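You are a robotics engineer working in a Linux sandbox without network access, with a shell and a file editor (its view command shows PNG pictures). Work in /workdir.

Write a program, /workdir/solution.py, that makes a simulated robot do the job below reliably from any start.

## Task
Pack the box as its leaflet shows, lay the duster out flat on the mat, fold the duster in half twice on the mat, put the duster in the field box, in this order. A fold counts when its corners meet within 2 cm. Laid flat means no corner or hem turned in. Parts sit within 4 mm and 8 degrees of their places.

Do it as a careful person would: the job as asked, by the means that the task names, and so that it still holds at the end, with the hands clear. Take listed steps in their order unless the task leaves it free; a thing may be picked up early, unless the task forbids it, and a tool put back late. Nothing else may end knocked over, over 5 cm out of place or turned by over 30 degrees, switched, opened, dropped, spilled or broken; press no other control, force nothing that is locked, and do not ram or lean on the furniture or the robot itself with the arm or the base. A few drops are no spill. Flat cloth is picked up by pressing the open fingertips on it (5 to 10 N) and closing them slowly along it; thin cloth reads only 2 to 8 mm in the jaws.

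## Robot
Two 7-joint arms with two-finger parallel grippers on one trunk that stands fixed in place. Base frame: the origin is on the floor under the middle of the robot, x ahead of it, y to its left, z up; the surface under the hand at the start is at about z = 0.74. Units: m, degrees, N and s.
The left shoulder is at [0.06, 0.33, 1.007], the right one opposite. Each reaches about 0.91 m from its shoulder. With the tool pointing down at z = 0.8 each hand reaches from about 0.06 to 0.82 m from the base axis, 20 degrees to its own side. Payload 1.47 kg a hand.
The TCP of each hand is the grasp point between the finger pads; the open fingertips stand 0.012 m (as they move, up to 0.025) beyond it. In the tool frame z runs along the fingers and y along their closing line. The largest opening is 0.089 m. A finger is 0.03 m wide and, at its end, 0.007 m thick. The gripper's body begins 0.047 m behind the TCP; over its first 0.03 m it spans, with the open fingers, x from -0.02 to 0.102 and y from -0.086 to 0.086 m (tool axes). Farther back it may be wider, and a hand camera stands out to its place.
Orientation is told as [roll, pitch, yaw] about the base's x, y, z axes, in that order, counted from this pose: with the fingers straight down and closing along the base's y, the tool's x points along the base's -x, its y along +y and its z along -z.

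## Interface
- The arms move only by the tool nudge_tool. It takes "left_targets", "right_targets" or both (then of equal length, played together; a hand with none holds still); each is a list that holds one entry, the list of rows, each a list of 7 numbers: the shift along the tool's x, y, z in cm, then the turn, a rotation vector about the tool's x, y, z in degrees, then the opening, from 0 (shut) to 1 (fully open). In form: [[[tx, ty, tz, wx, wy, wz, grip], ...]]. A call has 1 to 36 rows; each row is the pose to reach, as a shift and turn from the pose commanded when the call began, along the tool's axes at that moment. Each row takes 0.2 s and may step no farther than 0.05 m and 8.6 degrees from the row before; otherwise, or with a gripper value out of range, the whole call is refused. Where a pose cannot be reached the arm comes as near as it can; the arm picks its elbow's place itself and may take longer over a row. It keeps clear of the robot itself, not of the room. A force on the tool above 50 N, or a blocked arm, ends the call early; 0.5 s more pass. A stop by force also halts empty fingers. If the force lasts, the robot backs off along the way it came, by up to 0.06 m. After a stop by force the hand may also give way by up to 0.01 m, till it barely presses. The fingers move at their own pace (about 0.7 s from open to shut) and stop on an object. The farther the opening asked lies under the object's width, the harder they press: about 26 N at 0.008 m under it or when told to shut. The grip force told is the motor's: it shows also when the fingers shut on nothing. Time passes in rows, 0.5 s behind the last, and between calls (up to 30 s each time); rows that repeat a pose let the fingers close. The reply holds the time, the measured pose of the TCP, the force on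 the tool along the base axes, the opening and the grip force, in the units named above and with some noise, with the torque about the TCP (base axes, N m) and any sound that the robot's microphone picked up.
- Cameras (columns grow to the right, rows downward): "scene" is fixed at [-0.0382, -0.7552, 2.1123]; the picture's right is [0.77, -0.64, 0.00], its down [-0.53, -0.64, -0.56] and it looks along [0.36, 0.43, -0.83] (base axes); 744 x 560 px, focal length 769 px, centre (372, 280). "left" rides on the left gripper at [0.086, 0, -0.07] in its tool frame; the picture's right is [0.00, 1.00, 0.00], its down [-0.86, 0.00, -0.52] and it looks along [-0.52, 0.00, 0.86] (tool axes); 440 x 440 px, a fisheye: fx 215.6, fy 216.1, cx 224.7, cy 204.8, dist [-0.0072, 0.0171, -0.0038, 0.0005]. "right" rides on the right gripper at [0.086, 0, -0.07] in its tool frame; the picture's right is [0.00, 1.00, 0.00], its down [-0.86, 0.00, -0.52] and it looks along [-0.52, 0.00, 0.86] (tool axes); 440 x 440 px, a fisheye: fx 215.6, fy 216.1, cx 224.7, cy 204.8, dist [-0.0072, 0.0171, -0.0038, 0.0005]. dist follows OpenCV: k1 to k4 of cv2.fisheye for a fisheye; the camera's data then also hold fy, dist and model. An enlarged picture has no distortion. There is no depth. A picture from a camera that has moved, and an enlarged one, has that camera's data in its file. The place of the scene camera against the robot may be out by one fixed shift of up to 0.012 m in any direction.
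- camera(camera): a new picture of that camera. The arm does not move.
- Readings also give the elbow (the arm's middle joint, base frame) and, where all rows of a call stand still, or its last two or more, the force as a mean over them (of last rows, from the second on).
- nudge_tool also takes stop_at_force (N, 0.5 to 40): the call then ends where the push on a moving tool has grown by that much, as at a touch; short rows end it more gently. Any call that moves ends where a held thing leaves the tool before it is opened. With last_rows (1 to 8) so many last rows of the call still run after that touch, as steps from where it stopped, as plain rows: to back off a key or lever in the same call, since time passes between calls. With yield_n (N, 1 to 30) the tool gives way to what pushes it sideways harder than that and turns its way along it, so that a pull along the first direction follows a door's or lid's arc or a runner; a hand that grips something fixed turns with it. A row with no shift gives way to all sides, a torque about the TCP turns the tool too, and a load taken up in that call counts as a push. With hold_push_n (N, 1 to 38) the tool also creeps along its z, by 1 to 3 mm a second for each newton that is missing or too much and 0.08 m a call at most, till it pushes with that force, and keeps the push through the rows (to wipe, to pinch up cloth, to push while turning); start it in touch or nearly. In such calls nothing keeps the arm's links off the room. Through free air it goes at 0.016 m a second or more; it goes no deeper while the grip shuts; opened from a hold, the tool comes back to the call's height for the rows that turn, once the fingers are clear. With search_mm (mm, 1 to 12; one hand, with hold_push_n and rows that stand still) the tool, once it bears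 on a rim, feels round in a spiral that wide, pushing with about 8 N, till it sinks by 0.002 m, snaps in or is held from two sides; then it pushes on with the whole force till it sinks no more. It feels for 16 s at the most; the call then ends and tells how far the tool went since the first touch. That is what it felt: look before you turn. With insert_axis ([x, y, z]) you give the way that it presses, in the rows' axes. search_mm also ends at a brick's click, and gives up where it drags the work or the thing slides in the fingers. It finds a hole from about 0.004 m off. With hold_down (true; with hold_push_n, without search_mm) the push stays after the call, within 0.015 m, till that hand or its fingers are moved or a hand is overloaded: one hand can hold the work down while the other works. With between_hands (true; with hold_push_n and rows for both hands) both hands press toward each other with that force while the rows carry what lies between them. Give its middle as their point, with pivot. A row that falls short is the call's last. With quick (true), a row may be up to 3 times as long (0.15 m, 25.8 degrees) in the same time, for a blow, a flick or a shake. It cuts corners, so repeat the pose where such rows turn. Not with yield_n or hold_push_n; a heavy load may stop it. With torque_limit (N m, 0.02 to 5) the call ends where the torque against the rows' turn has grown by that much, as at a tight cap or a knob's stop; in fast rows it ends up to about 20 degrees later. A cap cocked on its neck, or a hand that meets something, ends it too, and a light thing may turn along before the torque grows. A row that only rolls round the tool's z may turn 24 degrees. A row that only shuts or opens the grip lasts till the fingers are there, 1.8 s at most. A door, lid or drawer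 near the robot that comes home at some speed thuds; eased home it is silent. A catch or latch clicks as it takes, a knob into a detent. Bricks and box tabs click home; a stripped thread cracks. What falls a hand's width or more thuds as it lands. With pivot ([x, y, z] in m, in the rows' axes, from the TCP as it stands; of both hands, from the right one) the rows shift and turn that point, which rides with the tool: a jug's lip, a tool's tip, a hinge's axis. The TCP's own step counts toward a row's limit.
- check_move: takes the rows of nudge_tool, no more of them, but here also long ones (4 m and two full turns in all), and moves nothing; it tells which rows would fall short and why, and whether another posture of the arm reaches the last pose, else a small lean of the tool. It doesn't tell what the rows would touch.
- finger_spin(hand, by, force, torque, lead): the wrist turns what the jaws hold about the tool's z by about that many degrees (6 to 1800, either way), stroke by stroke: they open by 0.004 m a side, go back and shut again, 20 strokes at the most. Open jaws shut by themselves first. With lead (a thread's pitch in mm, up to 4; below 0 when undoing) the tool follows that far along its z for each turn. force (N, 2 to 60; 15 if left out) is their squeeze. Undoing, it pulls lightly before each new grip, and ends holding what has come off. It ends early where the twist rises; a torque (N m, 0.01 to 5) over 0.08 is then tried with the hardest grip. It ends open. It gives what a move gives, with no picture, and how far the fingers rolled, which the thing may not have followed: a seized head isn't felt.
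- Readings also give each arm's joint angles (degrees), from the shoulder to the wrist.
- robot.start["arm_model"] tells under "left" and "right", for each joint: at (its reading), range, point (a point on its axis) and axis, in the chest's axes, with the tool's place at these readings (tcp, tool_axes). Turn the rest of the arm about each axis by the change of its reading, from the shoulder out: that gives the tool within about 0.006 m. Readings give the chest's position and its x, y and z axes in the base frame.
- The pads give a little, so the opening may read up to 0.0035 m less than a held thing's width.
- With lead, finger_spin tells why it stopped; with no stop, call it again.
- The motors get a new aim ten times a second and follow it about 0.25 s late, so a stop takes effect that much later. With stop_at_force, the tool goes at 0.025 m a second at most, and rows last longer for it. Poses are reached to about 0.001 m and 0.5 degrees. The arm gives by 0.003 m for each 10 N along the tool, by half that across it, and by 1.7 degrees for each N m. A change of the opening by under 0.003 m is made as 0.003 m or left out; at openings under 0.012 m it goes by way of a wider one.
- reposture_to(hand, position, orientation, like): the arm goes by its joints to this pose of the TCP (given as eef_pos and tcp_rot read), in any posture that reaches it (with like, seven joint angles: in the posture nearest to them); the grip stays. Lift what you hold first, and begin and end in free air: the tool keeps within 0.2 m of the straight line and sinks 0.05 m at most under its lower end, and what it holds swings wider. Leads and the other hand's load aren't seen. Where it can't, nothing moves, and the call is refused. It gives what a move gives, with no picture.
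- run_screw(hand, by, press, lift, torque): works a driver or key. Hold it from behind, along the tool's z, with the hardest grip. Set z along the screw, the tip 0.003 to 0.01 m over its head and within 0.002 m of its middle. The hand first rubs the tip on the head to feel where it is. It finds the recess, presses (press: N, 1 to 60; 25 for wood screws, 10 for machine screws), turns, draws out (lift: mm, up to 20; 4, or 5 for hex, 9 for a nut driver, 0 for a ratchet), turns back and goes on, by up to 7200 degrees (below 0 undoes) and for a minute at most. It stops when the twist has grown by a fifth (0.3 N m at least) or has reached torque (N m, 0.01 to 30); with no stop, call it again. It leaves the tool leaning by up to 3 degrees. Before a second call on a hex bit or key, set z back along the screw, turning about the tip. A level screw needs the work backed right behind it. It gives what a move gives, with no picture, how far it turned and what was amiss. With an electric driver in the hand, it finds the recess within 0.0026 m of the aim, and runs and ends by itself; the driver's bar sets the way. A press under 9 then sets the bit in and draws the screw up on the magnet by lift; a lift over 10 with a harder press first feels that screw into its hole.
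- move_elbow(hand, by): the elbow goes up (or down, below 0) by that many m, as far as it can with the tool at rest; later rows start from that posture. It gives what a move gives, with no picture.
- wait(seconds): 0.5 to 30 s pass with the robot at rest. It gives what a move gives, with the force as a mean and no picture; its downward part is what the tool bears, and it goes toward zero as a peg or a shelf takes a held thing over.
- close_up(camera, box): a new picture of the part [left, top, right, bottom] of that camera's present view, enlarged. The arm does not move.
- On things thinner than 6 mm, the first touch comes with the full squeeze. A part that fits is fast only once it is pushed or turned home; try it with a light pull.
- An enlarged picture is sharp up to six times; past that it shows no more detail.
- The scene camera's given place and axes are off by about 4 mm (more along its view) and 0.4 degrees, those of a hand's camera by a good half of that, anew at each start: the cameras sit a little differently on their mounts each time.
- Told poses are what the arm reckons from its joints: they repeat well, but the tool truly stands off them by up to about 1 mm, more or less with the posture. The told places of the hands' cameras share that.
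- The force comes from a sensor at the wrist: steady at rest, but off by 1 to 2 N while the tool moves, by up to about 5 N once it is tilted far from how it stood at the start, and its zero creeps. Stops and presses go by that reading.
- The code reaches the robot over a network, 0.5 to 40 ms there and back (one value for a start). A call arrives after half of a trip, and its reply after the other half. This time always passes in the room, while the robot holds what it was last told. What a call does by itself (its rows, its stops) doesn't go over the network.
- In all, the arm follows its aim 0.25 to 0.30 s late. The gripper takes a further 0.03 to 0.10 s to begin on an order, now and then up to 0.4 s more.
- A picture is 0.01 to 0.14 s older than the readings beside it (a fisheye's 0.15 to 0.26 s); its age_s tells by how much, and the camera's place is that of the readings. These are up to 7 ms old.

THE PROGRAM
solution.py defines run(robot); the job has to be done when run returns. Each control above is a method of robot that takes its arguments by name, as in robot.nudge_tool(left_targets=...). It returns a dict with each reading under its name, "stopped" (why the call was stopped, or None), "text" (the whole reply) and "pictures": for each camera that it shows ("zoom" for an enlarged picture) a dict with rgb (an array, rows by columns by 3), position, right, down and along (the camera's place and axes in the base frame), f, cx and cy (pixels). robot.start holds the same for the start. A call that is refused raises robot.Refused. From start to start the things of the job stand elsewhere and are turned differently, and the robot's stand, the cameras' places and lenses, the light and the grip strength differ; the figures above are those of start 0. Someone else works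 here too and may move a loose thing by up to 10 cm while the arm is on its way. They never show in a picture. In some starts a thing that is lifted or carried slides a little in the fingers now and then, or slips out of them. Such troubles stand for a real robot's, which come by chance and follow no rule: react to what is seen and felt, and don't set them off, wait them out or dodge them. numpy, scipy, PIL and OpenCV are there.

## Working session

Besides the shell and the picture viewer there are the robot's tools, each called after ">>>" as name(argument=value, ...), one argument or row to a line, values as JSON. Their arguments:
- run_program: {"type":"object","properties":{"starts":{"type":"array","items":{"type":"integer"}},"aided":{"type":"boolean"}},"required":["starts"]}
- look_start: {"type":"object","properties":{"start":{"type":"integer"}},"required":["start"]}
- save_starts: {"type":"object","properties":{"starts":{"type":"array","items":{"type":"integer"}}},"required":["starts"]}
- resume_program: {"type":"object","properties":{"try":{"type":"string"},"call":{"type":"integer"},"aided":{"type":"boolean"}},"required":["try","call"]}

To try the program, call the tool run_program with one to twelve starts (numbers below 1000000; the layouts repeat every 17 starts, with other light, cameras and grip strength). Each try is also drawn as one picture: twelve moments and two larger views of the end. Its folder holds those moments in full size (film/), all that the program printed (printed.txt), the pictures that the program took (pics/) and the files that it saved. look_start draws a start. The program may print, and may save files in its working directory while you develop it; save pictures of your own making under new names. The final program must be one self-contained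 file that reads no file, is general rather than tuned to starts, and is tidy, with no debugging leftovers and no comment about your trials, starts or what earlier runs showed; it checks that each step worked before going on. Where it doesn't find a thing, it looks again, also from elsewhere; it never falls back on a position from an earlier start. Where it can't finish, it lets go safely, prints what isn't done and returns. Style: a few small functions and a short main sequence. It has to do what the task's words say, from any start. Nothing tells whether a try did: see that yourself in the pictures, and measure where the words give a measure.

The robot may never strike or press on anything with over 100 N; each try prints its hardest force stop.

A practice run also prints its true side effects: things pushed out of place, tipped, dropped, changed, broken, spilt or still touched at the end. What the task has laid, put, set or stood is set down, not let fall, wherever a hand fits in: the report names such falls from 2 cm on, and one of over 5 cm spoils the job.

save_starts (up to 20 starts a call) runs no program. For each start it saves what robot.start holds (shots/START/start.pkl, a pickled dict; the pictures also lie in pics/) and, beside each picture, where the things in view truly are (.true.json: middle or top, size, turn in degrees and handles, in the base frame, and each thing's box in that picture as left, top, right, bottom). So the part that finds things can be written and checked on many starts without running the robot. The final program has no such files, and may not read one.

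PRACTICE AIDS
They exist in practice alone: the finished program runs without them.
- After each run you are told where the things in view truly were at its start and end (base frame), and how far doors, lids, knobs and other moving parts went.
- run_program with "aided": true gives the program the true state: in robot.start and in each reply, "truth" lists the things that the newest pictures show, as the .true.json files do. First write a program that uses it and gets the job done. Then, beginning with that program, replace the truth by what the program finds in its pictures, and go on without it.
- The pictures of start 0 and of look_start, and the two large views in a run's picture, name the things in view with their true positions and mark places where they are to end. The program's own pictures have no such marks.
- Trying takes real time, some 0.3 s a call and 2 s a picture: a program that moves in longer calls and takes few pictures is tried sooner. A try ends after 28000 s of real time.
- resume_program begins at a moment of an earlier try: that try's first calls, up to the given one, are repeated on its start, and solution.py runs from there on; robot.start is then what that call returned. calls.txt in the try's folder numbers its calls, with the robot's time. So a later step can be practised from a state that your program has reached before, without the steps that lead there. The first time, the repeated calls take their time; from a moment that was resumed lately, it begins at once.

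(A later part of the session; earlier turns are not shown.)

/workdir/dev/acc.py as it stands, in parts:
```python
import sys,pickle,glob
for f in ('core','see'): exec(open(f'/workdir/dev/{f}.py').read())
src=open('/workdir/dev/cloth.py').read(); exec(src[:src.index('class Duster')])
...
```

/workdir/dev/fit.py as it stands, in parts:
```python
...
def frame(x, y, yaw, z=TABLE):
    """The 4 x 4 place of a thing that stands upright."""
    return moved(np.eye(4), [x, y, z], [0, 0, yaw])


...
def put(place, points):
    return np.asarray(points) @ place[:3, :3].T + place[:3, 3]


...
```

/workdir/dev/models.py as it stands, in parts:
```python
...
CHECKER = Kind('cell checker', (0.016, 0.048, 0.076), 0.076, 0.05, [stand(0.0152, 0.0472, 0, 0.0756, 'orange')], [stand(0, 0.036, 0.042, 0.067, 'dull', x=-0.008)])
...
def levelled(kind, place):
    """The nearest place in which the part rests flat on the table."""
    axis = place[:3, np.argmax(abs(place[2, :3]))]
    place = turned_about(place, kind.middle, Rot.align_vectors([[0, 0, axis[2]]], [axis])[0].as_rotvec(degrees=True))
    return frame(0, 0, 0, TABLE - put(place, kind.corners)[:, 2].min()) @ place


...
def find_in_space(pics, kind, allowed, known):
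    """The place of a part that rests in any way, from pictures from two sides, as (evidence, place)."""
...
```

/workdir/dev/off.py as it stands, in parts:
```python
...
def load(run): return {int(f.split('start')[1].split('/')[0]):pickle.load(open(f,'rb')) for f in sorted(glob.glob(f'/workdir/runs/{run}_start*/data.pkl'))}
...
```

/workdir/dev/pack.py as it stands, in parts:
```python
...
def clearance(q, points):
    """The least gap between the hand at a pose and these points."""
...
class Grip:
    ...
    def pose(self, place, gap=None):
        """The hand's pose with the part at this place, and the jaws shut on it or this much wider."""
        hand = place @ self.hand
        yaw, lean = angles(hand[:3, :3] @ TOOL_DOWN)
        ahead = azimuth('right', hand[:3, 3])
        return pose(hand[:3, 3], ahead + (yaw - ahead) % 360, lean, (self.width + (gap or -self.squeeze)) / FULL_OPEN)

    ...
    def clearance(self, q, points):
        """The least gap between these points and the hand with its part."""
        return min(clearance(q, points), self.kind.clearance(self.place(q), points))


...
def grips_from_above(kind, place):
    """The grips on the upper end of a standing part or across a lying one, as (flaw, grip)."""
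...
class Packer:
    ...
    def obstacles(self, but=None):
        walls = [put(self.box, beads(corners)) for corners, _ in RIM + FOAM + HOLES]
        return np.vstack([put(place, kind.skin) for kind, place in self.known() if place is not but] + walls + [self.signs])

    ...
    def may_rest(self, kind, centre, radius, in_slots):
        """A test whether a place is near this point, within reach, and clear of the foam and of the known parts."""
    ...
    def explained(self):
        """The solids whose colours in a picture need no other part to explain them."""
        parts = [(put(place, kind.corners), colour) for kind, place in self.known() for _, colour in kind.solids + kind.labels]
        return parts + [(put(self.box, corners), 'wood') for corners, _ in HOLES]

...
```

```bash
cd /workdir; grep -v "^  \[\|^  picture\|^SURVEY\|NOTE" runs/094_start113/log.txt | cut -c1-190 | sed -n 1,95p
```

```text
BOX [ 374.782 -420.36 ] -0.25 0.77 [-0.347 -0.338 -2.254 -0.139  0.331  0.199]
GRIP flight pack True [ 0.629 -0.499  0.841 65.384  0.     0.     0.293] gap 0.0141
HOVER 0.94 [ 632.1 -499.6] 64.6 True ('true-est', [-2.1, -0.4, -0.5], 'yaw', 0.4, 'tilt', 0)
GRIP flight pack True [ 0.632 -0.5    0.841 64.559  0.     0.     0.293] gap 0.0141
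TAKE [-0.858 -0.238 -0.368] [-0.1  0.   0.1]
CARRY 1.008
SLOT [ 0.304 -0.28 ] -0.36 0.87
HELD 0.94 [-1.093  1.512  0.201] [ 0.     0.357 -0.181] ('true-est', [-1.4, -0.7, -0.3], 'yaw', 0.7, 'tilt', 0)
short {'right': (array([ 0.475, -0.324,  0.848, 90.   , -0.   , -0.3  ,  0.293]), array([ 0.476, -0.323,  0.843, 89.821, -0.002, -0.357,  0.293]))}
DOWN 0.5 [ 0.  -0.2 -1.6] [0.07, 0.01, 0.0]
SEATED flight pack 0.89 ('true-est', [-1.1, -1.1, -0.5], 'yaw', 0.4, 'tilt', 0)
GRIP flight pack True [  0.564  -0.412   0.841 139.438   0.      0.      0.293] gap 0.0141
HOVER 0.93 [ 565.4 -412.2] 138.5 True ('true-est', [-0.4, -0.8, -0.5], 'yaw', 1.5, 'tilt', 0)
GRIP flight pack True [  0.565  -0.412   0.841 138.53    0.      0.      0.293] gap 0.0141
TAKE [-0.541  0.097 -0.468] [ 0.  -0.2  0.2]
CARRY 0.917
SLOT [ 0.414 -0.039] -0.69 0.72
HELD 0.94 [-1.26   1.268 -0.726] [-0.     0.329 -0.433] ('true-est', [-1.2, -0.8, 0.0], 'yaw', 0.1, 'tilt', 1)
short {'right': (array([ 0.476, -0.368,  0.881, 89.701,  0.198, -0.401,  0.293]), array([ 0.476, -0.368,  0.843, 89.744, -0.003, -0.329,  0.293]))}
DOWN 33.2 [-0.4 -0.5  0.5] [0.06, 0.03, 0.0]
SEARCH [ 1.516  1.495 -0.732] [-0.4 -0.3  0. ] [0.04, 0.01, 0.0]
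SEATED flight pack 0.91 ('true-est', [-0.3, 0.0, -0.5], 'yaw', -0.3, 'tilt', 0)
GRIP glue bottle True [ 0.603 -0.305  0.807 92.873  0.     0.     0.282] gap 0.0177
HOVER 0.74 [ 604.  -305.3] 1.2 True ('true-est', [-1.0, -0.7, 0.0], 'yaw', 0, 'tilt', 0)
GRIP glue bottle True [ 0.604 -0.305  0.807 91.162  0.     0.     0.282] gap 0.0159
TAKE [0.124 0.316 0.703] [ 0.1 -0.5  0.1]
CARRY 0.954
short {'right': (array([ 0.488, -0.406,  0.954, 89.7  ,  0.199, -0.101,  0.282]), array([ 0.477, -0.416,  0.884, 89.311,  0.   ,  0.   ,  0.282]))}
TROUBLE the hand was stopped on its way [('glue b', [0.607, -0.44, 0.755], 91)]
BOX [ 375.06  -420.449] -0.21 0.75 [ 1.78   0.31  -3.453 -0.093 -0.057 -0.069]
SEATED glue bottle 0.1 ('true-est', [130.3, -24.2, -42.0], 'yaw', 0, 'tilt', 90)
EXAMINE glue bottle [ 0.608 -0.454  0.778] 0.77 [ 0.608 -0.44   0.755] tilt 90 ('true-est', [-1.1, 0.1, 0.0], 'yaw', 0, 'tilt', 90)
GRIP glue bottle False [  0.59   -0.398   0.766 293.155  -0.     -0.      0.282] gap 0.0098
short {'right': (array([  0.591,  -0.398,   0.793, 293.201,   0.355,  -0.066,   0.474]), array([  0.59 ,  -0.398,   0.766, 293.155,   0.   ,   0.   ,   0.474]))}
TAKE [ 0.43  -0.104 26.203] [-0.2 -0.2  0.9]
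TROUBLE the fingers meet something [('glue b', [0.607, -0.44, 0.755], 90)]
BOX [ 375.071 -420.281] -0.2 0.72 [ 1.7    0.276 -3.368 -0.087 -0.057 -0.069]
SEATED glue bottle 0.1 ('true-est', [130.3, -24.4, -42.0], 'yaw', 0, 'tilt', 90)
EXAMINE glue bottle [ 0.608 -0.454  0.778] 0.77 [ 0.608 -0.44   0.755] tilt 89 ('true-est', [-1.2, 0.1, 0.1], 'yaw', 0, 'tilt', 90)
GRIP glue bottle False [  0.595  -0.409   0.766 293.312   0.      0.      0.282] gap 0.0074
short {'right': (array([  0.595,  -0.41 ,   0.793, 293.101,   0.419,  -0.473,   0.474]), array([  0.595,  -0.409,   0.766, 293.312,   0.   ,   0.   ,   0.474]))}
TAKE [-0.045 -0.599 26.203] [-0.1 -0.2  0.8]
TROUBLE the fingers meet something [('glue b', [0.601, -0.442, 0.755], 90)]
BOX [ 374.891 -420.526] -0.2 0.77 [ 1.78   0.118 -3.374 -0.095 -0.037 -0.055]
SEATED glue bottle 0.1 ('true-est', [123.5, -27.1, -42.0], 'yaw', 0, 'tilt', 90)
ELBOW right [0.0219, -0.324, 1.302] 153.6
EXAMINE glue bottle [ 0.601 -0.458  0.778] 0.77 [ 0.601 -0.443  0.755] tilt 89 ('true-est', [-1.2, 0.1, 0.1], 'yaw', 0, 'tilt', 90)
GRIP glue bottle False [  0.588  -0.412   0.774 293.601   0.      0.      0.282] gap 0.0077
TAKE [-0.099 -0.102 -1.422] [ 0.2 -0.2  0.2]
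CARRY 0.926
short {'right': (array([  0.387,  -0.125,   0.773, 127.593, -22.467, -18.352,   0.282]), array([  0.387,  -0.124,   0.767, 127.657, -22.897, -18.224,   0.282]))}
DOWN 1.5 [ 0.  -0.4 -0.2] [0.06, -0.03, -0.02]
EXAMINE glue bottle [ 0.359 -0.103  0.755] 0.81 [ 0.356 -0.107  0.756] tilt 86 ('true-est', [1.4, -1.5, -0.9], 'yaw', 0, 'tilt', 90)
TAKE [-0.657  0.497  0.796] [ 0.4 -0.2  0.3]
CARRY 0.86
short {'right': (array([  0.369,  -0.014,   0.793, 127.373, -24.352,  31.608,   0.282]), array([  0.368,  -0.015,   0.787, 127.127, -24.229,  31.701,   0.282]))}
DOWN 2.0 [ 0.3 -0.3  0.6] [-0.01, -0.04, -0.01]
EXAMINE glue bottle [ 0.36  -0.     0.791] 0.81 [ 0.36  -0.002  0.792] tilt 0 ('true-est', [-0.3, -0.3, -1.5], 'yaw', 0, 'tilt', 0)
GRIP glue bottle True [ 0.36  -0.002  0.807 88.144 -0.     0.     0.282] gap 0.1825
TAKE [ 0.55  -0.229 -0.197] [ 0.3 -0.1  0.4]
CARRY 0.953
SLOT [0.848 0.236] -0.24 0.72
HELD 0.94 [0.108 1.616 0.808] [0.    0.202 0.025] ('true-est', [-1.4, 0.0, -1.0], 'yaw', 0, 'tilt', 1)
short {'right': (array([ 0.475, -0.415,  0.813, 89.501,  0.197, -0.402,  0.282]), array([ 0.476, -0.415,  0.808, 89.733, -0.001, -0.202,  0.282]))}
DOWN 0.9 [ 1.2 -0.5  0.2] [0.06, 0.0, 0.01]
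SEATED glue bottle 0.94 ('true-est', [-2.4, -0.4, 0.0], 'yaw', 0, 'tilt', 0)
GRIP propeller tube True [ 0.641 -0.444  0.868 90.838  0.     0.     0.349] gap 0.065
HOVER 0.77 [ 645.  -443.1] 2.8 True ('true-est', [-2.0, -0.9, -0.5], 'yaw', 0, 'tilt', 0)
GRIP propeller tube True [ 0.645 -0.443  0.868 92.766  0.     0.     0.349] gap 0.0661
TAKE [-0.796  0.033 -0.831] [ 0.4 -0.4  0.1]
CARRY 0.944
short {'right': (array([ 0.501, -0.465,  0.943, 90.2  ,  0.2  ,  0.001,  0.349]), array([ 0.477, -0.47 ,  0.944, 89.758,  0.   ,  0.   ,  0.349]))}
TROUBLE the hand was stopped on its way [('propel', [0.616, -0.526, 0.758], 90)]
BOX [ 375.088 -420.269] -0.23 0.71 [ 1.543  0.242 -3.48  -0.092 -0.036 -0.048]
SEATED propeller tube 0.12 ('true-est', [216.5, -47.1, -55.5], 'yaw', 0, 'tilt', 90)
EXAMINE propeller tube [ 0.694 -0.518  0.758] 0.82 [ 0.694 -0.517  0.758] tilt 92 ('true-est', [-1.1, 0.2, 0.2], 'yaw', 0, 'tilt', 90)
EXAMINE cell checker [ 0.545 -0.561  0.748] 0.81 [ 0.547 -0.561  0.746] tilt 91 ('true-est', [0.5, -0.7, 2.2], 'yaw', -13.4, 'tilt', 90)
GRIP propeller tube False [ 0.693 -0.51   0.769 96.803  0.    -0.     0.349] gap 0.0424
TAKE [0.028 0.588 0.469] [ 0.2 -0.2  0.3]
CARRY 0.915
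short {'right': (array([  0.363,  -0.108,   0.776, 307.299,  -0.083,   0.439,   0.349]), array([  0.363,  -0.108,   0.766, 307.384,  -0.023,   0.36 ,   0.349]))}
DOWN 5.6 [ 0.3 -0.1 -0.4] [0.01, 0.04, 0.0]
EXAMINE propeller tube [ 0.359 -0.103  0.758] 0.85 [ 0.359 -0.103  0.759] tilt 93 ('true-est', [0.6, -0.1, -0.5], 'yaw', 0, 'tilt', 90)
ELBOW right [0.022, -0.3451, 1.3021] 330.4
TAKE [-0.182 -0.098 -0.768] [ 0.2 -0.4  0. ]
CARRY 0.881
short {'right': (array([  0.366,  -0.112,   0.852, 127.327, -24.183,  31.988,   0.349]), array([  0.366,  -0.112,   0.847, 127.221, -24.056,  31.832,   0.349]))}
DOWN 1.3 [ 0.  -0.4  0.9] [-0.04, 0.04, 0.02]
EXAMINE cell checker [ 0.545 -0.562  0.748] 0.81 [ 0.546 -0.561  0.746] tilt 91 ('true-est', [1.0, -0.7, 1.6], 'yaw', 67.7, 'tilt', 90)
EXAMINE propeller tube [ 0.355 -0.097  0.807] 0.78 [ 0.355 -0.097  0.807] tilt 0 ('true-est', [-0.0, 0.3, 0.4], 'yaw', 0, 'tilt', 0)
GRIP propeller tube True [ 0.355 -0.097  0.868 93.89  -0.     0.     0.349] gap 0.1175
TAKE [0.251 0.091 0.569] [ 0.2 -0.4  0. ]
CARRY 1.015
SLOT [ 0.803 -0.019] -0.24 0.79
HELD 0.95 [ 0.632  1.099 -1.246] [ 0.    -0.944  0.018] ('true-est', [-1.1, -1.2, 1.2], 'yaw', 0, 'tilt', 0)
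```

View /workdir/runs/094_start113/film.png

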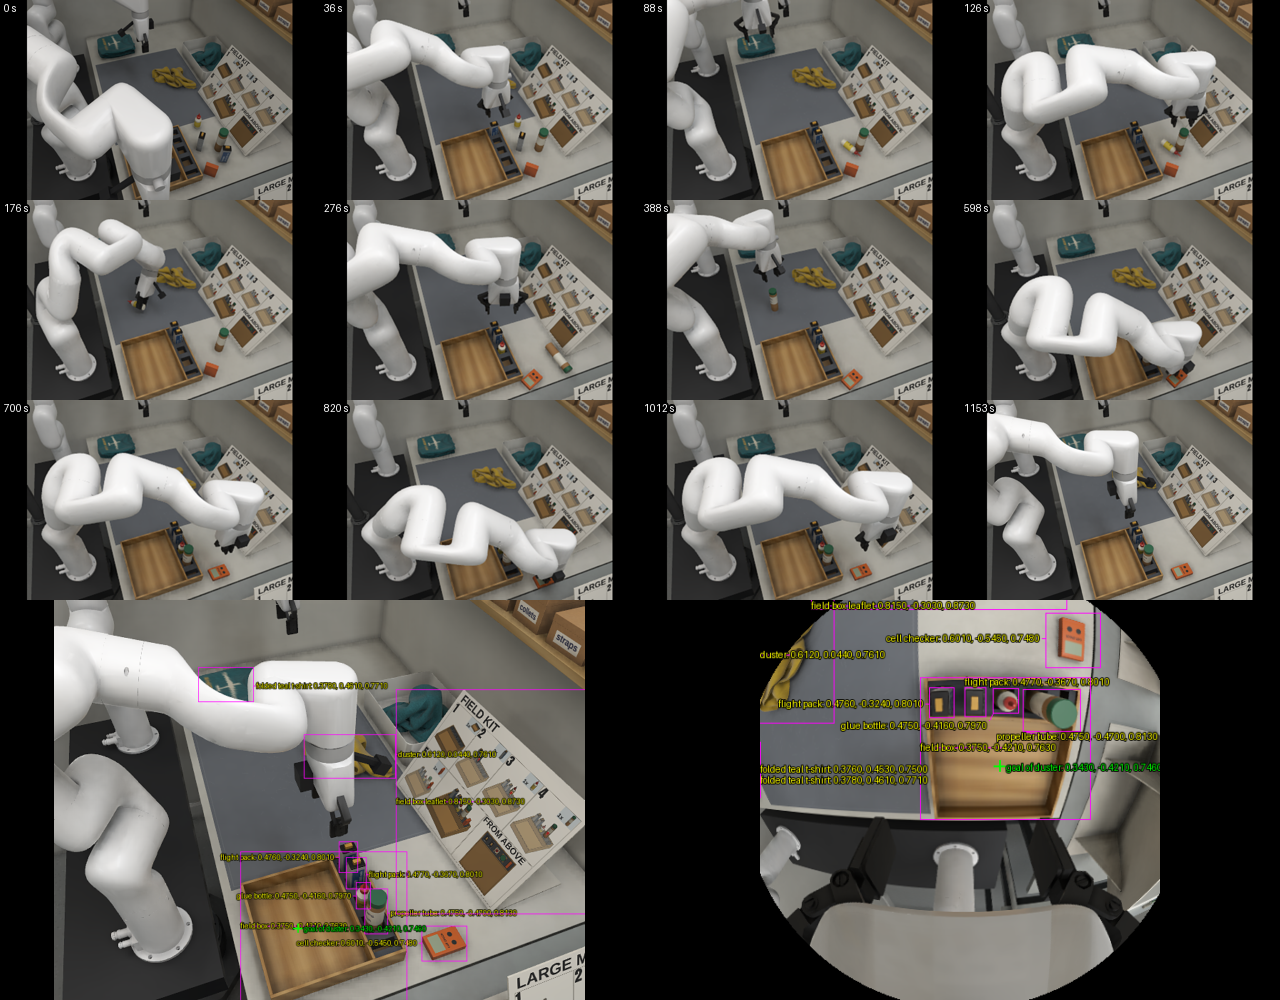

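```bash
cd /workdir; sed -n 1,75p dev/models.py; for r in 089_start52 089_start60 090_start67 090_start74; do echo $r; grep -v "^  \[\|^  picture\|NOTE" runs/$r/log.txt | grep -A8 INBOX | cut -c1-150; done
```

```text
def stand(a, b, low, high, colour, round_=False, x=0.0):
    """A convex solid of one colour, as (corners, colour)."""
    return prism(a, b, low, high, round_) + [x, 0, 0], colour


class Kind:
    """A kind of part, in its own axes: x through its thin side, z up from its foot. Its marks give it away in a picture."""

    def __init__(self, name, size, shoulder, hold, solids, labels=(), body=(), marks=(), round_=False):
        self.name, self.size, self.shoulder, self.hold, self.round = name, np.array(size), shoulder, hold, round_
        self.solids, self.labels, self.body = solids, list(labels), list(body)
        self.marks = {solids[0][1]: [solids[0]], **dict(marks)}
        self.corners, self.middle = prism(*size[:2], 0, size[2], round_), np.array([0, 0, size[2] / 2])
        self.skin = np.vstack([beads(ring(*size[:2], z, round_)) for z in np.linspace(0, shoulder, 12)] + [corners for corners, _ in solids])

    def seen(self, pic, place, sunk=0.0):
        """Its solids from back to front, with the labels that face the camera last; without the foot, if that is sunk in foam.
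        A body of no clear colour counts only where the part has fallen over."""
        eye = (pic['position'] - place[:3, 3]) @ place[:3, :3]
        labels = [s for s in self.labels if (eye[0] - s[0][0, 0]) * np.sign(s[0][0, 0]) > 0.15 * np.linalg.norm(eye)]
        solids = sorted(self.solids + self.body * (not upright(place)), key=lambda s: -abs((s[0][0, 2] + s[0][-1, 2]) / 2 - eye[2])) + labels
        return [(np.maximum(corners, [-1, -1, sunk]), colour) for corners, colour in solids if corners[-1, 2] > sunk]

    def rests(self, tilt=0, level=0.0, roll=0):
        """The places in which it has this tilt and roll, and its lowest corner on a level over the table."""
        rest = moved(moved(np.eye(4), [0, 0, 0], [0, tilt, 0]), [0, 0, 0], [0, 0, roll])
        z = TABLE + level - put(rest, self.corners)[:, 2].min()
        return [frame(0, 0, yaw, z) @ rest for yaw in range(0, 360, 5 if tilt else 360 if self.round else 10)]

    def clearance(self, place, points):
        """The least gap between the part at this place and these points."""
        return (abs(put(np.linalg.inv(place), points) - self.middle) - self.size / 2).max(1).min()

    def twins(self, place):
        """The places in which it differs from this one by its label alone."""
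        ends = [place, moved(place, 2 * self.middle, [180, 0, 0])]
        return ends + [moved(end, [0, 0, 0], [0, 0, 180]) for end in ends] if len(self.labels) == 1 else [place]


PACK_LABELS, PACK_BODY = [stand(0, 0.026, 0.008, 0.089, 'blue', x=x) for x in (-0.012, 0.012)], [stand(0.0232, 0.0332, 0, 0.1, 'grey')]
PACK = Kind('flight pack', (0.024, 0.034, 0.111), 0.104, 0.078, [stand(0.0085, 0.016, 0.103, 0.1105, 'amber'), stand(0.0222, 0.0322, 0.098, 0.1025, 'black')],
            PACK_LABELS, PACK_BODY, {'blue': PACK_LABELS, 'steel': PACK_BODY})
GLUE = Kind('glue bottle', (0.03, 0.03, 0.102), 0.065, 0.044, [
    stand(0.0175, 0.0175, 0.071, 0.08, 'red', True), stand(0.004, 0.004, 0.08, 0.102, 'red', True), stand(0.03, 0.03, 0.053, 0.061, 'pale', True),
    stand(0.03, 0.03, 0.0175, 0.053, 'yellow', True), stand(0.03, 0.03, 0, 0.0175, 'pale', True)], round_=True)
TUBE = Kind('propeller tube', (0.036, 0.036, 0.135), 0.135, 0.105, [
    stand(0.036, 0.036, 0.119, 0.135, 'green', True), stand(0.036, 0.036, 0.103, 0.119, 'brown', True),
    stand(0.036, 0.036, 0.054, 0.103, 'pale', True), stand(0.036, 0.036, 0, 0.054, 'brown', True)], round_=True)
CHECKER = Kind('cell checker', (0.016, 0.048, 0.076), 0.076, 0.05, [stand(0.0152, 0.0472, 0, 0.0756, 'orange')], [stand(0, 0.036, 0.042, 0.067, 'dull', x=-0.008)])

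MAT, BAY = np.array([0.53, 0.6]), np.array([0.212, 0.256])

# How a fallen part may rest, as (tilt, level over the table).
RESTS = [(0, 0), (0, 0.04), (25, 0), (60, 0), (90, 0), (90, 0.04), (120, 0)]

# The field box as its leaflet shows it: the slots in the foam, in their order, as (part, place across the box).
SLOTS = [(PACK, 0.0982), (PACK, 0.0541), (GLUE, 0.005), (TUBE, -0.0492), (CHECKER, -0.0993)]
BOX, FOAM_X, FOAM_TOP, BOX_FLOOR, BAY_X = np.array([0.272, 0.256, 0.046]), 0.1016, 0.04, 0.006, -0.0315
RIM = [(ring(*BOX), 'wood')]
FOAM = [(ring(0.0572, 0.244, BOX[2], centre=(FOAM_X, 0)), 'dark')]
HOLES = [(ring(kind.size[1] + 0.002, kind.size[0] + 0.002, FOAM_TOP, centre=(FOAM_X, y)), None) for kind, y in SLOTS]


def resemblance(pic, kind, place, sunk=0.0):
    """How well the picture shows the part's colours at this place, and how well its outlines, both from 0 to 1."""
    solids = kind.seen(pic, place, sunk)
    outlines = [cv2.convexHull(np.float32(project(pic, put(place, corners)) - 0.5))[:, 0] for corners, _ in solids]
    lo, hi = (np.clip(v, 0, pic['rgb'].shape[1::-1]).astype(int) for v in (np.vstack(outlines).min(0), np.vstack(outlines).max(0) + 2))
    if (hi - lo < 4).any():
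        return 0, 0
    window, canvas = np.s_[lo[1]:hi[1], lo[0]:hi[0]], np.zeros((hi - lo)[::-1], np.uint8)
    colours = list(dict.fromkeys(colour for _, colour in kind.solids + solids))
    for outline, (_, colour) in zip(outlines, solids):
089_start52
INBOX 0.239 0.0371
STAGE stowed 318 s d [23, 55, 94, 98, 135, 137] top 0.811 open 0.27
corners stowed [[0.394, -0.316, 0.758], [0.274, -0.249, 0.755], [0.329, -0.248, 0.754], [0.381, -0.33, 0.771]]
TRACE stowed 90 [[-271, 62, 18], [-204, 182, 15], [-203, 127, 14], [-285, 75, 31]] hands [[386.9, -93.1], [-386.9, 93.1]]
TROUBLE the duster does not lie folded in the box
089_start60
INBOX 0.298 0.0369
STAGE stowed 295 s d [25, 84, 92, 157, 193] top 0.802 open 0.32
corners stowed [[0.362, -0.244, 0.741], [0.394, -0.322, 0.751], [0.419, -0.317, 0.747], [0.207, -0.273, 0.741]]
TROUBLE the duster does not lie folded in the box
090_start67
INBOX 0.212 0.0327
STAGE stowed 311 s d [3, 71, 73, 118, 187, 190] top 0.796 open 0.31
corners stowed [[0.228, -0.261, 0.744], [0.408, -0.315, 0.747], [0.411, -0.315, 0.748], [0.344, -0.284, 0.753]]
TROUBLE the duster does not lie folded in the box
short {'right': (array([ 0.316, -0.405,  0.775, 89.8  ,  0.101,  0.3  ,  0.5  ]), array([ 0.316, -0.405,  0.765, 89.773,  0.   ,  0.   ,  0.5  ]))}
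REPORT None 345 s share 0.206 off 146 bias -14 gaps [280, 286, 16, 123] true [307, 352, 64, 171] 0.21 0.801
TROUBLE the duster does not lie flat
TROUBLE the duster does not lie flat
090_start74
INBOX 0.18 0.0371
STAGE stowed 469 s d [2, 38, 73, 75, 102, 105] top 0.808 open 0.28
corners stowed [[0.419, -0.317, 0.754], [0.357, -0.278, 0.748], [0.341, -0.252, 0.771], [0.421, -0.318, 0.753]]
TRACE stowed 90 [[-274, 38, 14], [-235, 100, 8], [-209, 116, 31], [-275, 36, 13]] hands [[387.6, -94.2], [-387.6, 94.2]]
TROUBLE the duster does not lie folded in the box
TROUBLE the duster does not lie folded in the box
```

```bash
cd /workdir; grep -v "^  \[\|^  picture\|^SURVEY\|NOTE\|^short" runs/094_start113/log.txt | cut -c1-170 | sed -n 86,140p; grep "checker" runs/094_start113/log.txt | grep -v SURVEY | tail -4 | cut -c1-170; cat runs/094_start113/printed.txt | tail -3
```

```text
SEATED propeller tube 0.92 ('true-est', [-2.3, -0.1, -0.5], 'yaw', 0, 'tilt', 0)
EXAMINE cell checker [ 0.545 -0.561  0.748] 0.82 [ 0.546 -0.561  0.748] tilt 92 ('true-est', [0.6, -0.5, 0.1], 'yaw', 44.8, 'tilt', 90)
GRIP cell checker
PULL [ 0.561 -0.599  0.78 ] [-0.1  1.4  4.4]
EXAMINE cell checker [ 0.558 -0.592  0.748] 0.84 [ 0.559 -0.591  0.748] tilt 91 ('true-est', [1.0, -0.0, 0.4], 'yaw', -169.3, 'tilt', 90)
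GRIP cell checker
PULL [ 0.55  -0.554  0.78 ] [ 0.9 -1.9  3.8]
EXAMINE cell checker [ 0.553 -0.559  0.748] 0.82 [ 0.554 -0.559  0.748] tilt 90 ('true-est', [0.4, 0.2, 0.2], 'yaw', -94.6, 'tilt', 90)
GRIP cell checker
PULL [ 0.567 -0.596  0.78 ] [-0.3  1.4  5.3]
EXAMINE cell checker [ 0.564 -0.591  0.748] 0.84 [ 0.565 -0.591  0.748] tilt 93 ('true-est', [0.9, -0.5, 0.4], 'yaw', -160.5, 'tilt', 90)
GRIP cell checker
PULL [ 0.553 -0.555  0.78 ] [ 1.2 -1.2  3.3]
EXAMINE cell checker [ 0.553 -0.558  0.748] 0.82 [ 0.555 -0.558  0.748] tilt 93 ('true-est', [0.4, 0.1, -0.1], 'yaw', 109.6, 'tilt', 90)
GRIP cell checker
PULL [ 0.568 -0.595  0.78 ] [0.1 1.  3.8]
EXAMINE cell checker [ 0.566 -0.59   0.748] 0.84 [ 0.567 -0.589  0.748] tilt 93 ('true-est', [0.1, -0.3, 0.2], 'yaw', -114.7, 'tilt', 90)
GRIP cell checker
PULL [ 0.557 -0.552  0.78 ] [ 0.6 -1.9  4.9]
EXAMINE cell checker [ 0.559 -0.557  0.748] 0.82 [ 0.56  -0.557  0.748] tilt 90 ('true-est', [-0.2, 0.3, -0.3], 'yaw', -71.5, 'tilt', 90)
GRIP cell checker
PULL [ 0.575 -0.594  0.78 ] [0.5 0.6 5. ]
EXAMINE cell checker [ 0.57  -0.587  0.748] 0.82 [ 0.572 -0.585  0.747] tilt 90 ('true-est', [1.2, -0.8, 1.1], 'yaw', 164.3, 'tilt', 90)
GRIP cell checker
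PULL [ 0.561 -0.548  0.78 ] [ 0.2 -1.5  5.2]
ELBOW right [-0.0029, -0.286, 1.2952] 607.6
EXAMINE cell checker [ 0.566 -0.56   0.748] 0.82 [ 0.569 -0.56   0.748] tilt 90 ('true-est', [0.3, -0.6, -0.1], 'yaw', -63.7, 'tilt', 90)
GRIP cell checker
PULL [ 0.582 -0.598  0.78 ] [-0.8  0.8  4.9]
EXAMINE cell checker [ 0.585 -0.586  0.748] 0.84 [ 0.585 -0.584  0.747] tilt 91 ('true-est', [0.3, -1.0, 1.3], 'yaw', -67.0, 'tilt', 90)
GRIP cell checker
PULL [ 0.586 -0.547  0.78 ] [ 0.4 -1.3  3.8]
EXAMINE cell checker [ 0.586 -0.549  0.748] 0.83 [ 0.586 -0.549  0.747] tilt 91 ('true-est', [0.3, -0.8, 1.0], 'yaw', 93.7, 'tilt', 90)
GRIP cell checker
PULL [ 0.587 -0.587  0.78 ] [-0.5  2.3  4.9]
ELBOW right [0.001, -0.291, 1.296] 682.3
EXAMINE cell checker [ 0.585 -0.58   0.748] 0.83 [ 0.586 -0.578  0.747] tilt 91 ('true-est', [0.7, -0.5, 0.6], 'yaw', 146.6, 'tilt', 90)
GRIP cell checker
PULL [ 0.586 -0.541  0.78 ] [ 0.2 -1.6  3.9]
EXAMINE cell checker [ 0.586 -0.544  0.748] 0.83 [ 0.586 -0.544  0.748] tilt 91 ('true-est', [0.7, -0.6, -0.3], 'yaw', 80.7, 'tilt', 90)
GRIP cell checker
PULL [ 0.586 -0.583  0.78 ] [-0.3  1.8  3.7]
EXAMINE cell checker [ 0.586 -0.58   0.748] 0.83 [ 0.588 -0.578  0.748] tilt 91 ('true-est', [-0.5, -0.6, -0.3], 'yaw', 67.5, 'tilt', 90)
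GRIP cell checker
PULL [ 0.589 -0.541  0.78 ] [ 0.2 -1.4  3.8]
ELBOW right [0.001, -0.2959, 1.2969] 756.5
EXAMINE cell checker [ 0.588 -0.544  0.748] 0.83 [ 0.588 -0.544  0.748] tilt 93 ('true-est', [0.0, -0.3, -0.2], 'yaw', 59.5, 'tilt', 90)
GRIP cell checker
PULL [ 0.589 -0.582  0.78 ] [0.6 1.  4.8]
EXAMINE cell checker [ 0.588 -0.579  0.766] 0.83 [ 0.59  -0.579  0.747] tilt 92 ('true-est', [-0.3, -0.4, 1.2], 'yaw', 84.0, 'tilt', 90)
GRIP cell checker
PULL [ 0.591 -0.541  0.78 ] [ 0.1 -0.9  3.4]
EXAMINE cell checker [ 0.59  -0.545  0.748] 0.84 [ 0.591 -0.545  0.748] tilt 92 ('true-est', [0.5, -0.3, 0.0], 'yaw', 43.1, 'tilt', 90)
GRIP cell checker
PULL [ 0.591 -0.583  0.78 ] [-0.1  2.   5. ]
EXAMINE cell checker [ 0.598 -0.545  0.748] 0.83 [ 0.599 -0.545  0.748] tilt 90 ('true-est', [0.3, -0.4, -0.4], 'yaw', -104.5, 'tilt', 90)
GRIP cell checker
EXAMINE cell checker [ 0.6   -0.579  0.748] 0.83 [ 0.6   -0.578  0.748] tilt 91 ('true-est', [0.3, -0.1, 0.3], 'yaw', 60.2, 'tilt', 90)
GRIP cell checker
Stopped, as the box is not packed. Not done: packing the box, laying the duster flat, folding it twice, putting it in the box.
```

```bash
cd /workdir; grep -n "def levelled" -A14 dev/*.py | grep -v main_ | head -24; cat > /tmp/t113.py <<'E'
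import pickle
for f in 'core see fit models pack'.split(): exec(open(f'/workdir/dev/{f}.py').read())
K=pickle.load(open('/workdir/runs/094_start113/data.pkl','rb'))
ex=[k for k in K if k['name']=='examine']
P=Packer(None,np.array([0.482,0.024])); P.box=frame(0.375,-0.4204,0); P.packed=4
print(P.box)
for i in (-4,-8,-20):
    pics=[ex[i]['pic'],ex[i+1]['pic']]
    t=[t for t in ex[i]['things'] if t['name']=='cell checker'][0]
    P.loose=[]
    s,place=find_in_space(pics,CHECKER,P.may_rest(CHECKER,np.array(t['centre']),0.06,True),P.explained())
    flat=levelled(CHECKER,place)
    print(t['centre'],s,place.round(3),flat.round(3),abs(put(flat,CHECKER.corners)-put(place,CHECKER.corners)).max(),sep='\n')
    P.loose=[(CHECKER,flat)]
    G=list(grips_from_above(CHECKER,flat)); print(len(G),[ (round(clearance(g.pose(flat,0.012),P.obstacles(but=flat)),3),round(g.pose(flat)[3]),round(g.width,3)) for _,g in G][:12])
E
python3 /tmp/t113.py
```

```text
dev/models.py:114:def levelled(kind, place):
dev/models.py-115-    """The nearest place in which the part rests flat on the table."""
dev/models.py-116-    axis = place[:3, np.argmax(abs(place[2, :3]))]
dev/models.py-117-    place = turned_about(place, kind.middle, Rot.align_vectors([[0, 0, axis[2]]], [axis])[0].as_rotvec(degrees=True))
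dev/models.py-118-    return frame(0, 0, 0, TABLE - put(place, kind.corners)[:, 2].min()) @ place
dev/models.py-119-
dev/models.py-120-
dev/models.py-121-def guesses(pic, kind, rests, mark, known=()):
dev/models.py-122-    """For each blob of a mark's colour that the known solids don't explain, the resting places that would show the mark there."""
dev/models.py-123-    mask = np.uint8(likeness(pic, mark) > 0.5)
dev/models.py-124-    for corners, colour in known:
dev/models.py-125-        if mark not in HUES or colour in HUES and abs(HUES[colour][0] - HUES[mark][0]) < 25:
dev/models.py-126-            cv2.fillConvexPoly(mask, cv2.convexHull(np.int32(project(pic, corners))), 0)
dev/models.py-127-    labels, _ = ndimage.label(ndimage.binary_opening(mask))
dev/models.py-128-    for label in 1 + np.flatnonzero(np.bincount(labels.ravel())[1:] > 20):
--
dev/models_062.py:114:def levelled(kind, place):
dev/models_062.py-115-    """The nearest place in which the part rests flat on the table."""
dev/models_062.py-116-    axis = place[:3, np.argmax(abs(place[2, :3]))]
dev/models_062.py-117-    place = turned_about(place, kind.middle, Rot.align_vectors([[0, 0, axis[2]]], [axis])[0].as_rotvec(degrees=True))
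dev/models_062.py-118-    return frame(0, 0, 0, TABLE - put(place, kind.corners)[:, 2].min()) @ place
dev/models_062.py-119-
dev/models_062.py-120-
dev/models_062.py-121-def guesses(pic, kind, rests, mark, known=()):
[[ 1.      0.      0.      0.375 ]
 [ 0.      1.      0.     -0.4204]
 [ 0.      0.      1.      0.74  ]
 [ 0.      0.      0.      1.    ]]
[0.599, -0.545, 0.748]
0.8279631972215495
[[ 0.008 -0.004 -1.     0.637]
 [-0.028 -1.     0.004 -0.545]
 [-1.     0.028 -0.008  0.749]
 [ 0.     0.     0.     1.   ]]
[[ 0.    -0.004 -1.     0.637]
 [-0.    -1.     0.004 -0.545]
 [-1.     0.     0.     0.748]
 [ 0.     0.     0.     1.   ]]
0.0014209986157349697
20 [(np.float64(-0.015), 180, np.float64(0.048)), (np.float64(-0.015), 180, np.float64(0.048)), (np.float64(-0.013), 180, np.float64(0.048)), (np.float64(-0.013), 180, np.float64(0.048)), (np.float64(-0.017), 180, np.float64(0.048)), (np.float64(-0.017), 180, np.float64(0.048)), (np.float64(-0.014), 180, np.float64(0.048)), (np.float64(-0.014), 180, np.float64(0.048)), (np.float64(-0.016), 180, np.float64(0.048)), (np.float64(-0.016), 180, np.float64(0.048)), (np.float64(-0.015), 0, np.float64(0.048)), (np.float64(-0.015), 0, np.float64(0.048))]
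[0.597, -0.545, 0.748]
0.8300849343111301
[[ 0.013 -0.011 -1.     0.635]
 [-0.002 -1.     0.011 -0.545]
 [-1.     0.002 -0.013  0.748]
 [ 0.     0.     0.     1.   ]]
[[ 0.    -0.011 -1.     0.635]
 [-0.    -1.     0.011 -0.545]
 [-1.    -0.    -0.     0.748]
 [ 0.     0.     0.     1.   ]]
0.0011149080659331734
20 [(np.float64(-0.017), 179, np.float64(0.048)), (np.float64(-0.017), 179, np.float64(0.048)), (np.float64(-0.016), 179, np.float64(0.048)), (np.float64(-0.016), 179, np.float64(0.048)), (np.float64(-0.015), 179, np.float64(0.048)), (np.float64(-0.015), 179, np.float64(0.048)), (np.float64(-0.014), 179, np.float64(0.048)), (np.float64(-0.014), 179, np.float64(0.048)), (np.float64(-0.013), 179, np.float64(0.048)), (np.float64(-0.013), 179, np.float64(0.048)), (np.float64(-0.017), -1, np.float64(0.048)), (np.float64(-0.017), -1, np.float64(0.048))]
[0.592, -0.545, 0.748]
0.8252669454917627
[[ 0.051 -0.007 -0.999  0.629]
 [ 0.003 -1.     0.007 -0.545]
 [-0.999 -0.003 -0.051  0.751]
 [ 0.     0.     0.     1.   ]]
[[-0.    -0.007 -1.     0.629]
 [-0.    -1.     0.007 -0.545]
 [-1.     0.     0.     0.748]
 [ 0.     0.     0.     1.   ]]
0.0029669978181514622
20 [(np.float64(-0.013), 180, np.float64(0.048)), (np.float64(-0.013), 180, np.float64(0.048)), (np.float64(-0.014), 180, np.float64(0.048)), (np.float64(-0.014), 180, np.float64(0.048)), (np.float64(-0.015), 180, np.float64(0.048)), (np.float64(-0.015), 180, np.float64(0.048)), (np.float64(-0.016), 180, np.float64(0.048)), (np.float64(-0.016), 180, np.float64(0.048)), (np.float64(-0.017), 180, np.float64(0.048)), (np.float64(-0.017), 180, np.float64(0.048)), (np.float64(-0.013), 0, np.float64(0.048)), (np.float64(-0.013), 0, np.float64(0.048))]
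```

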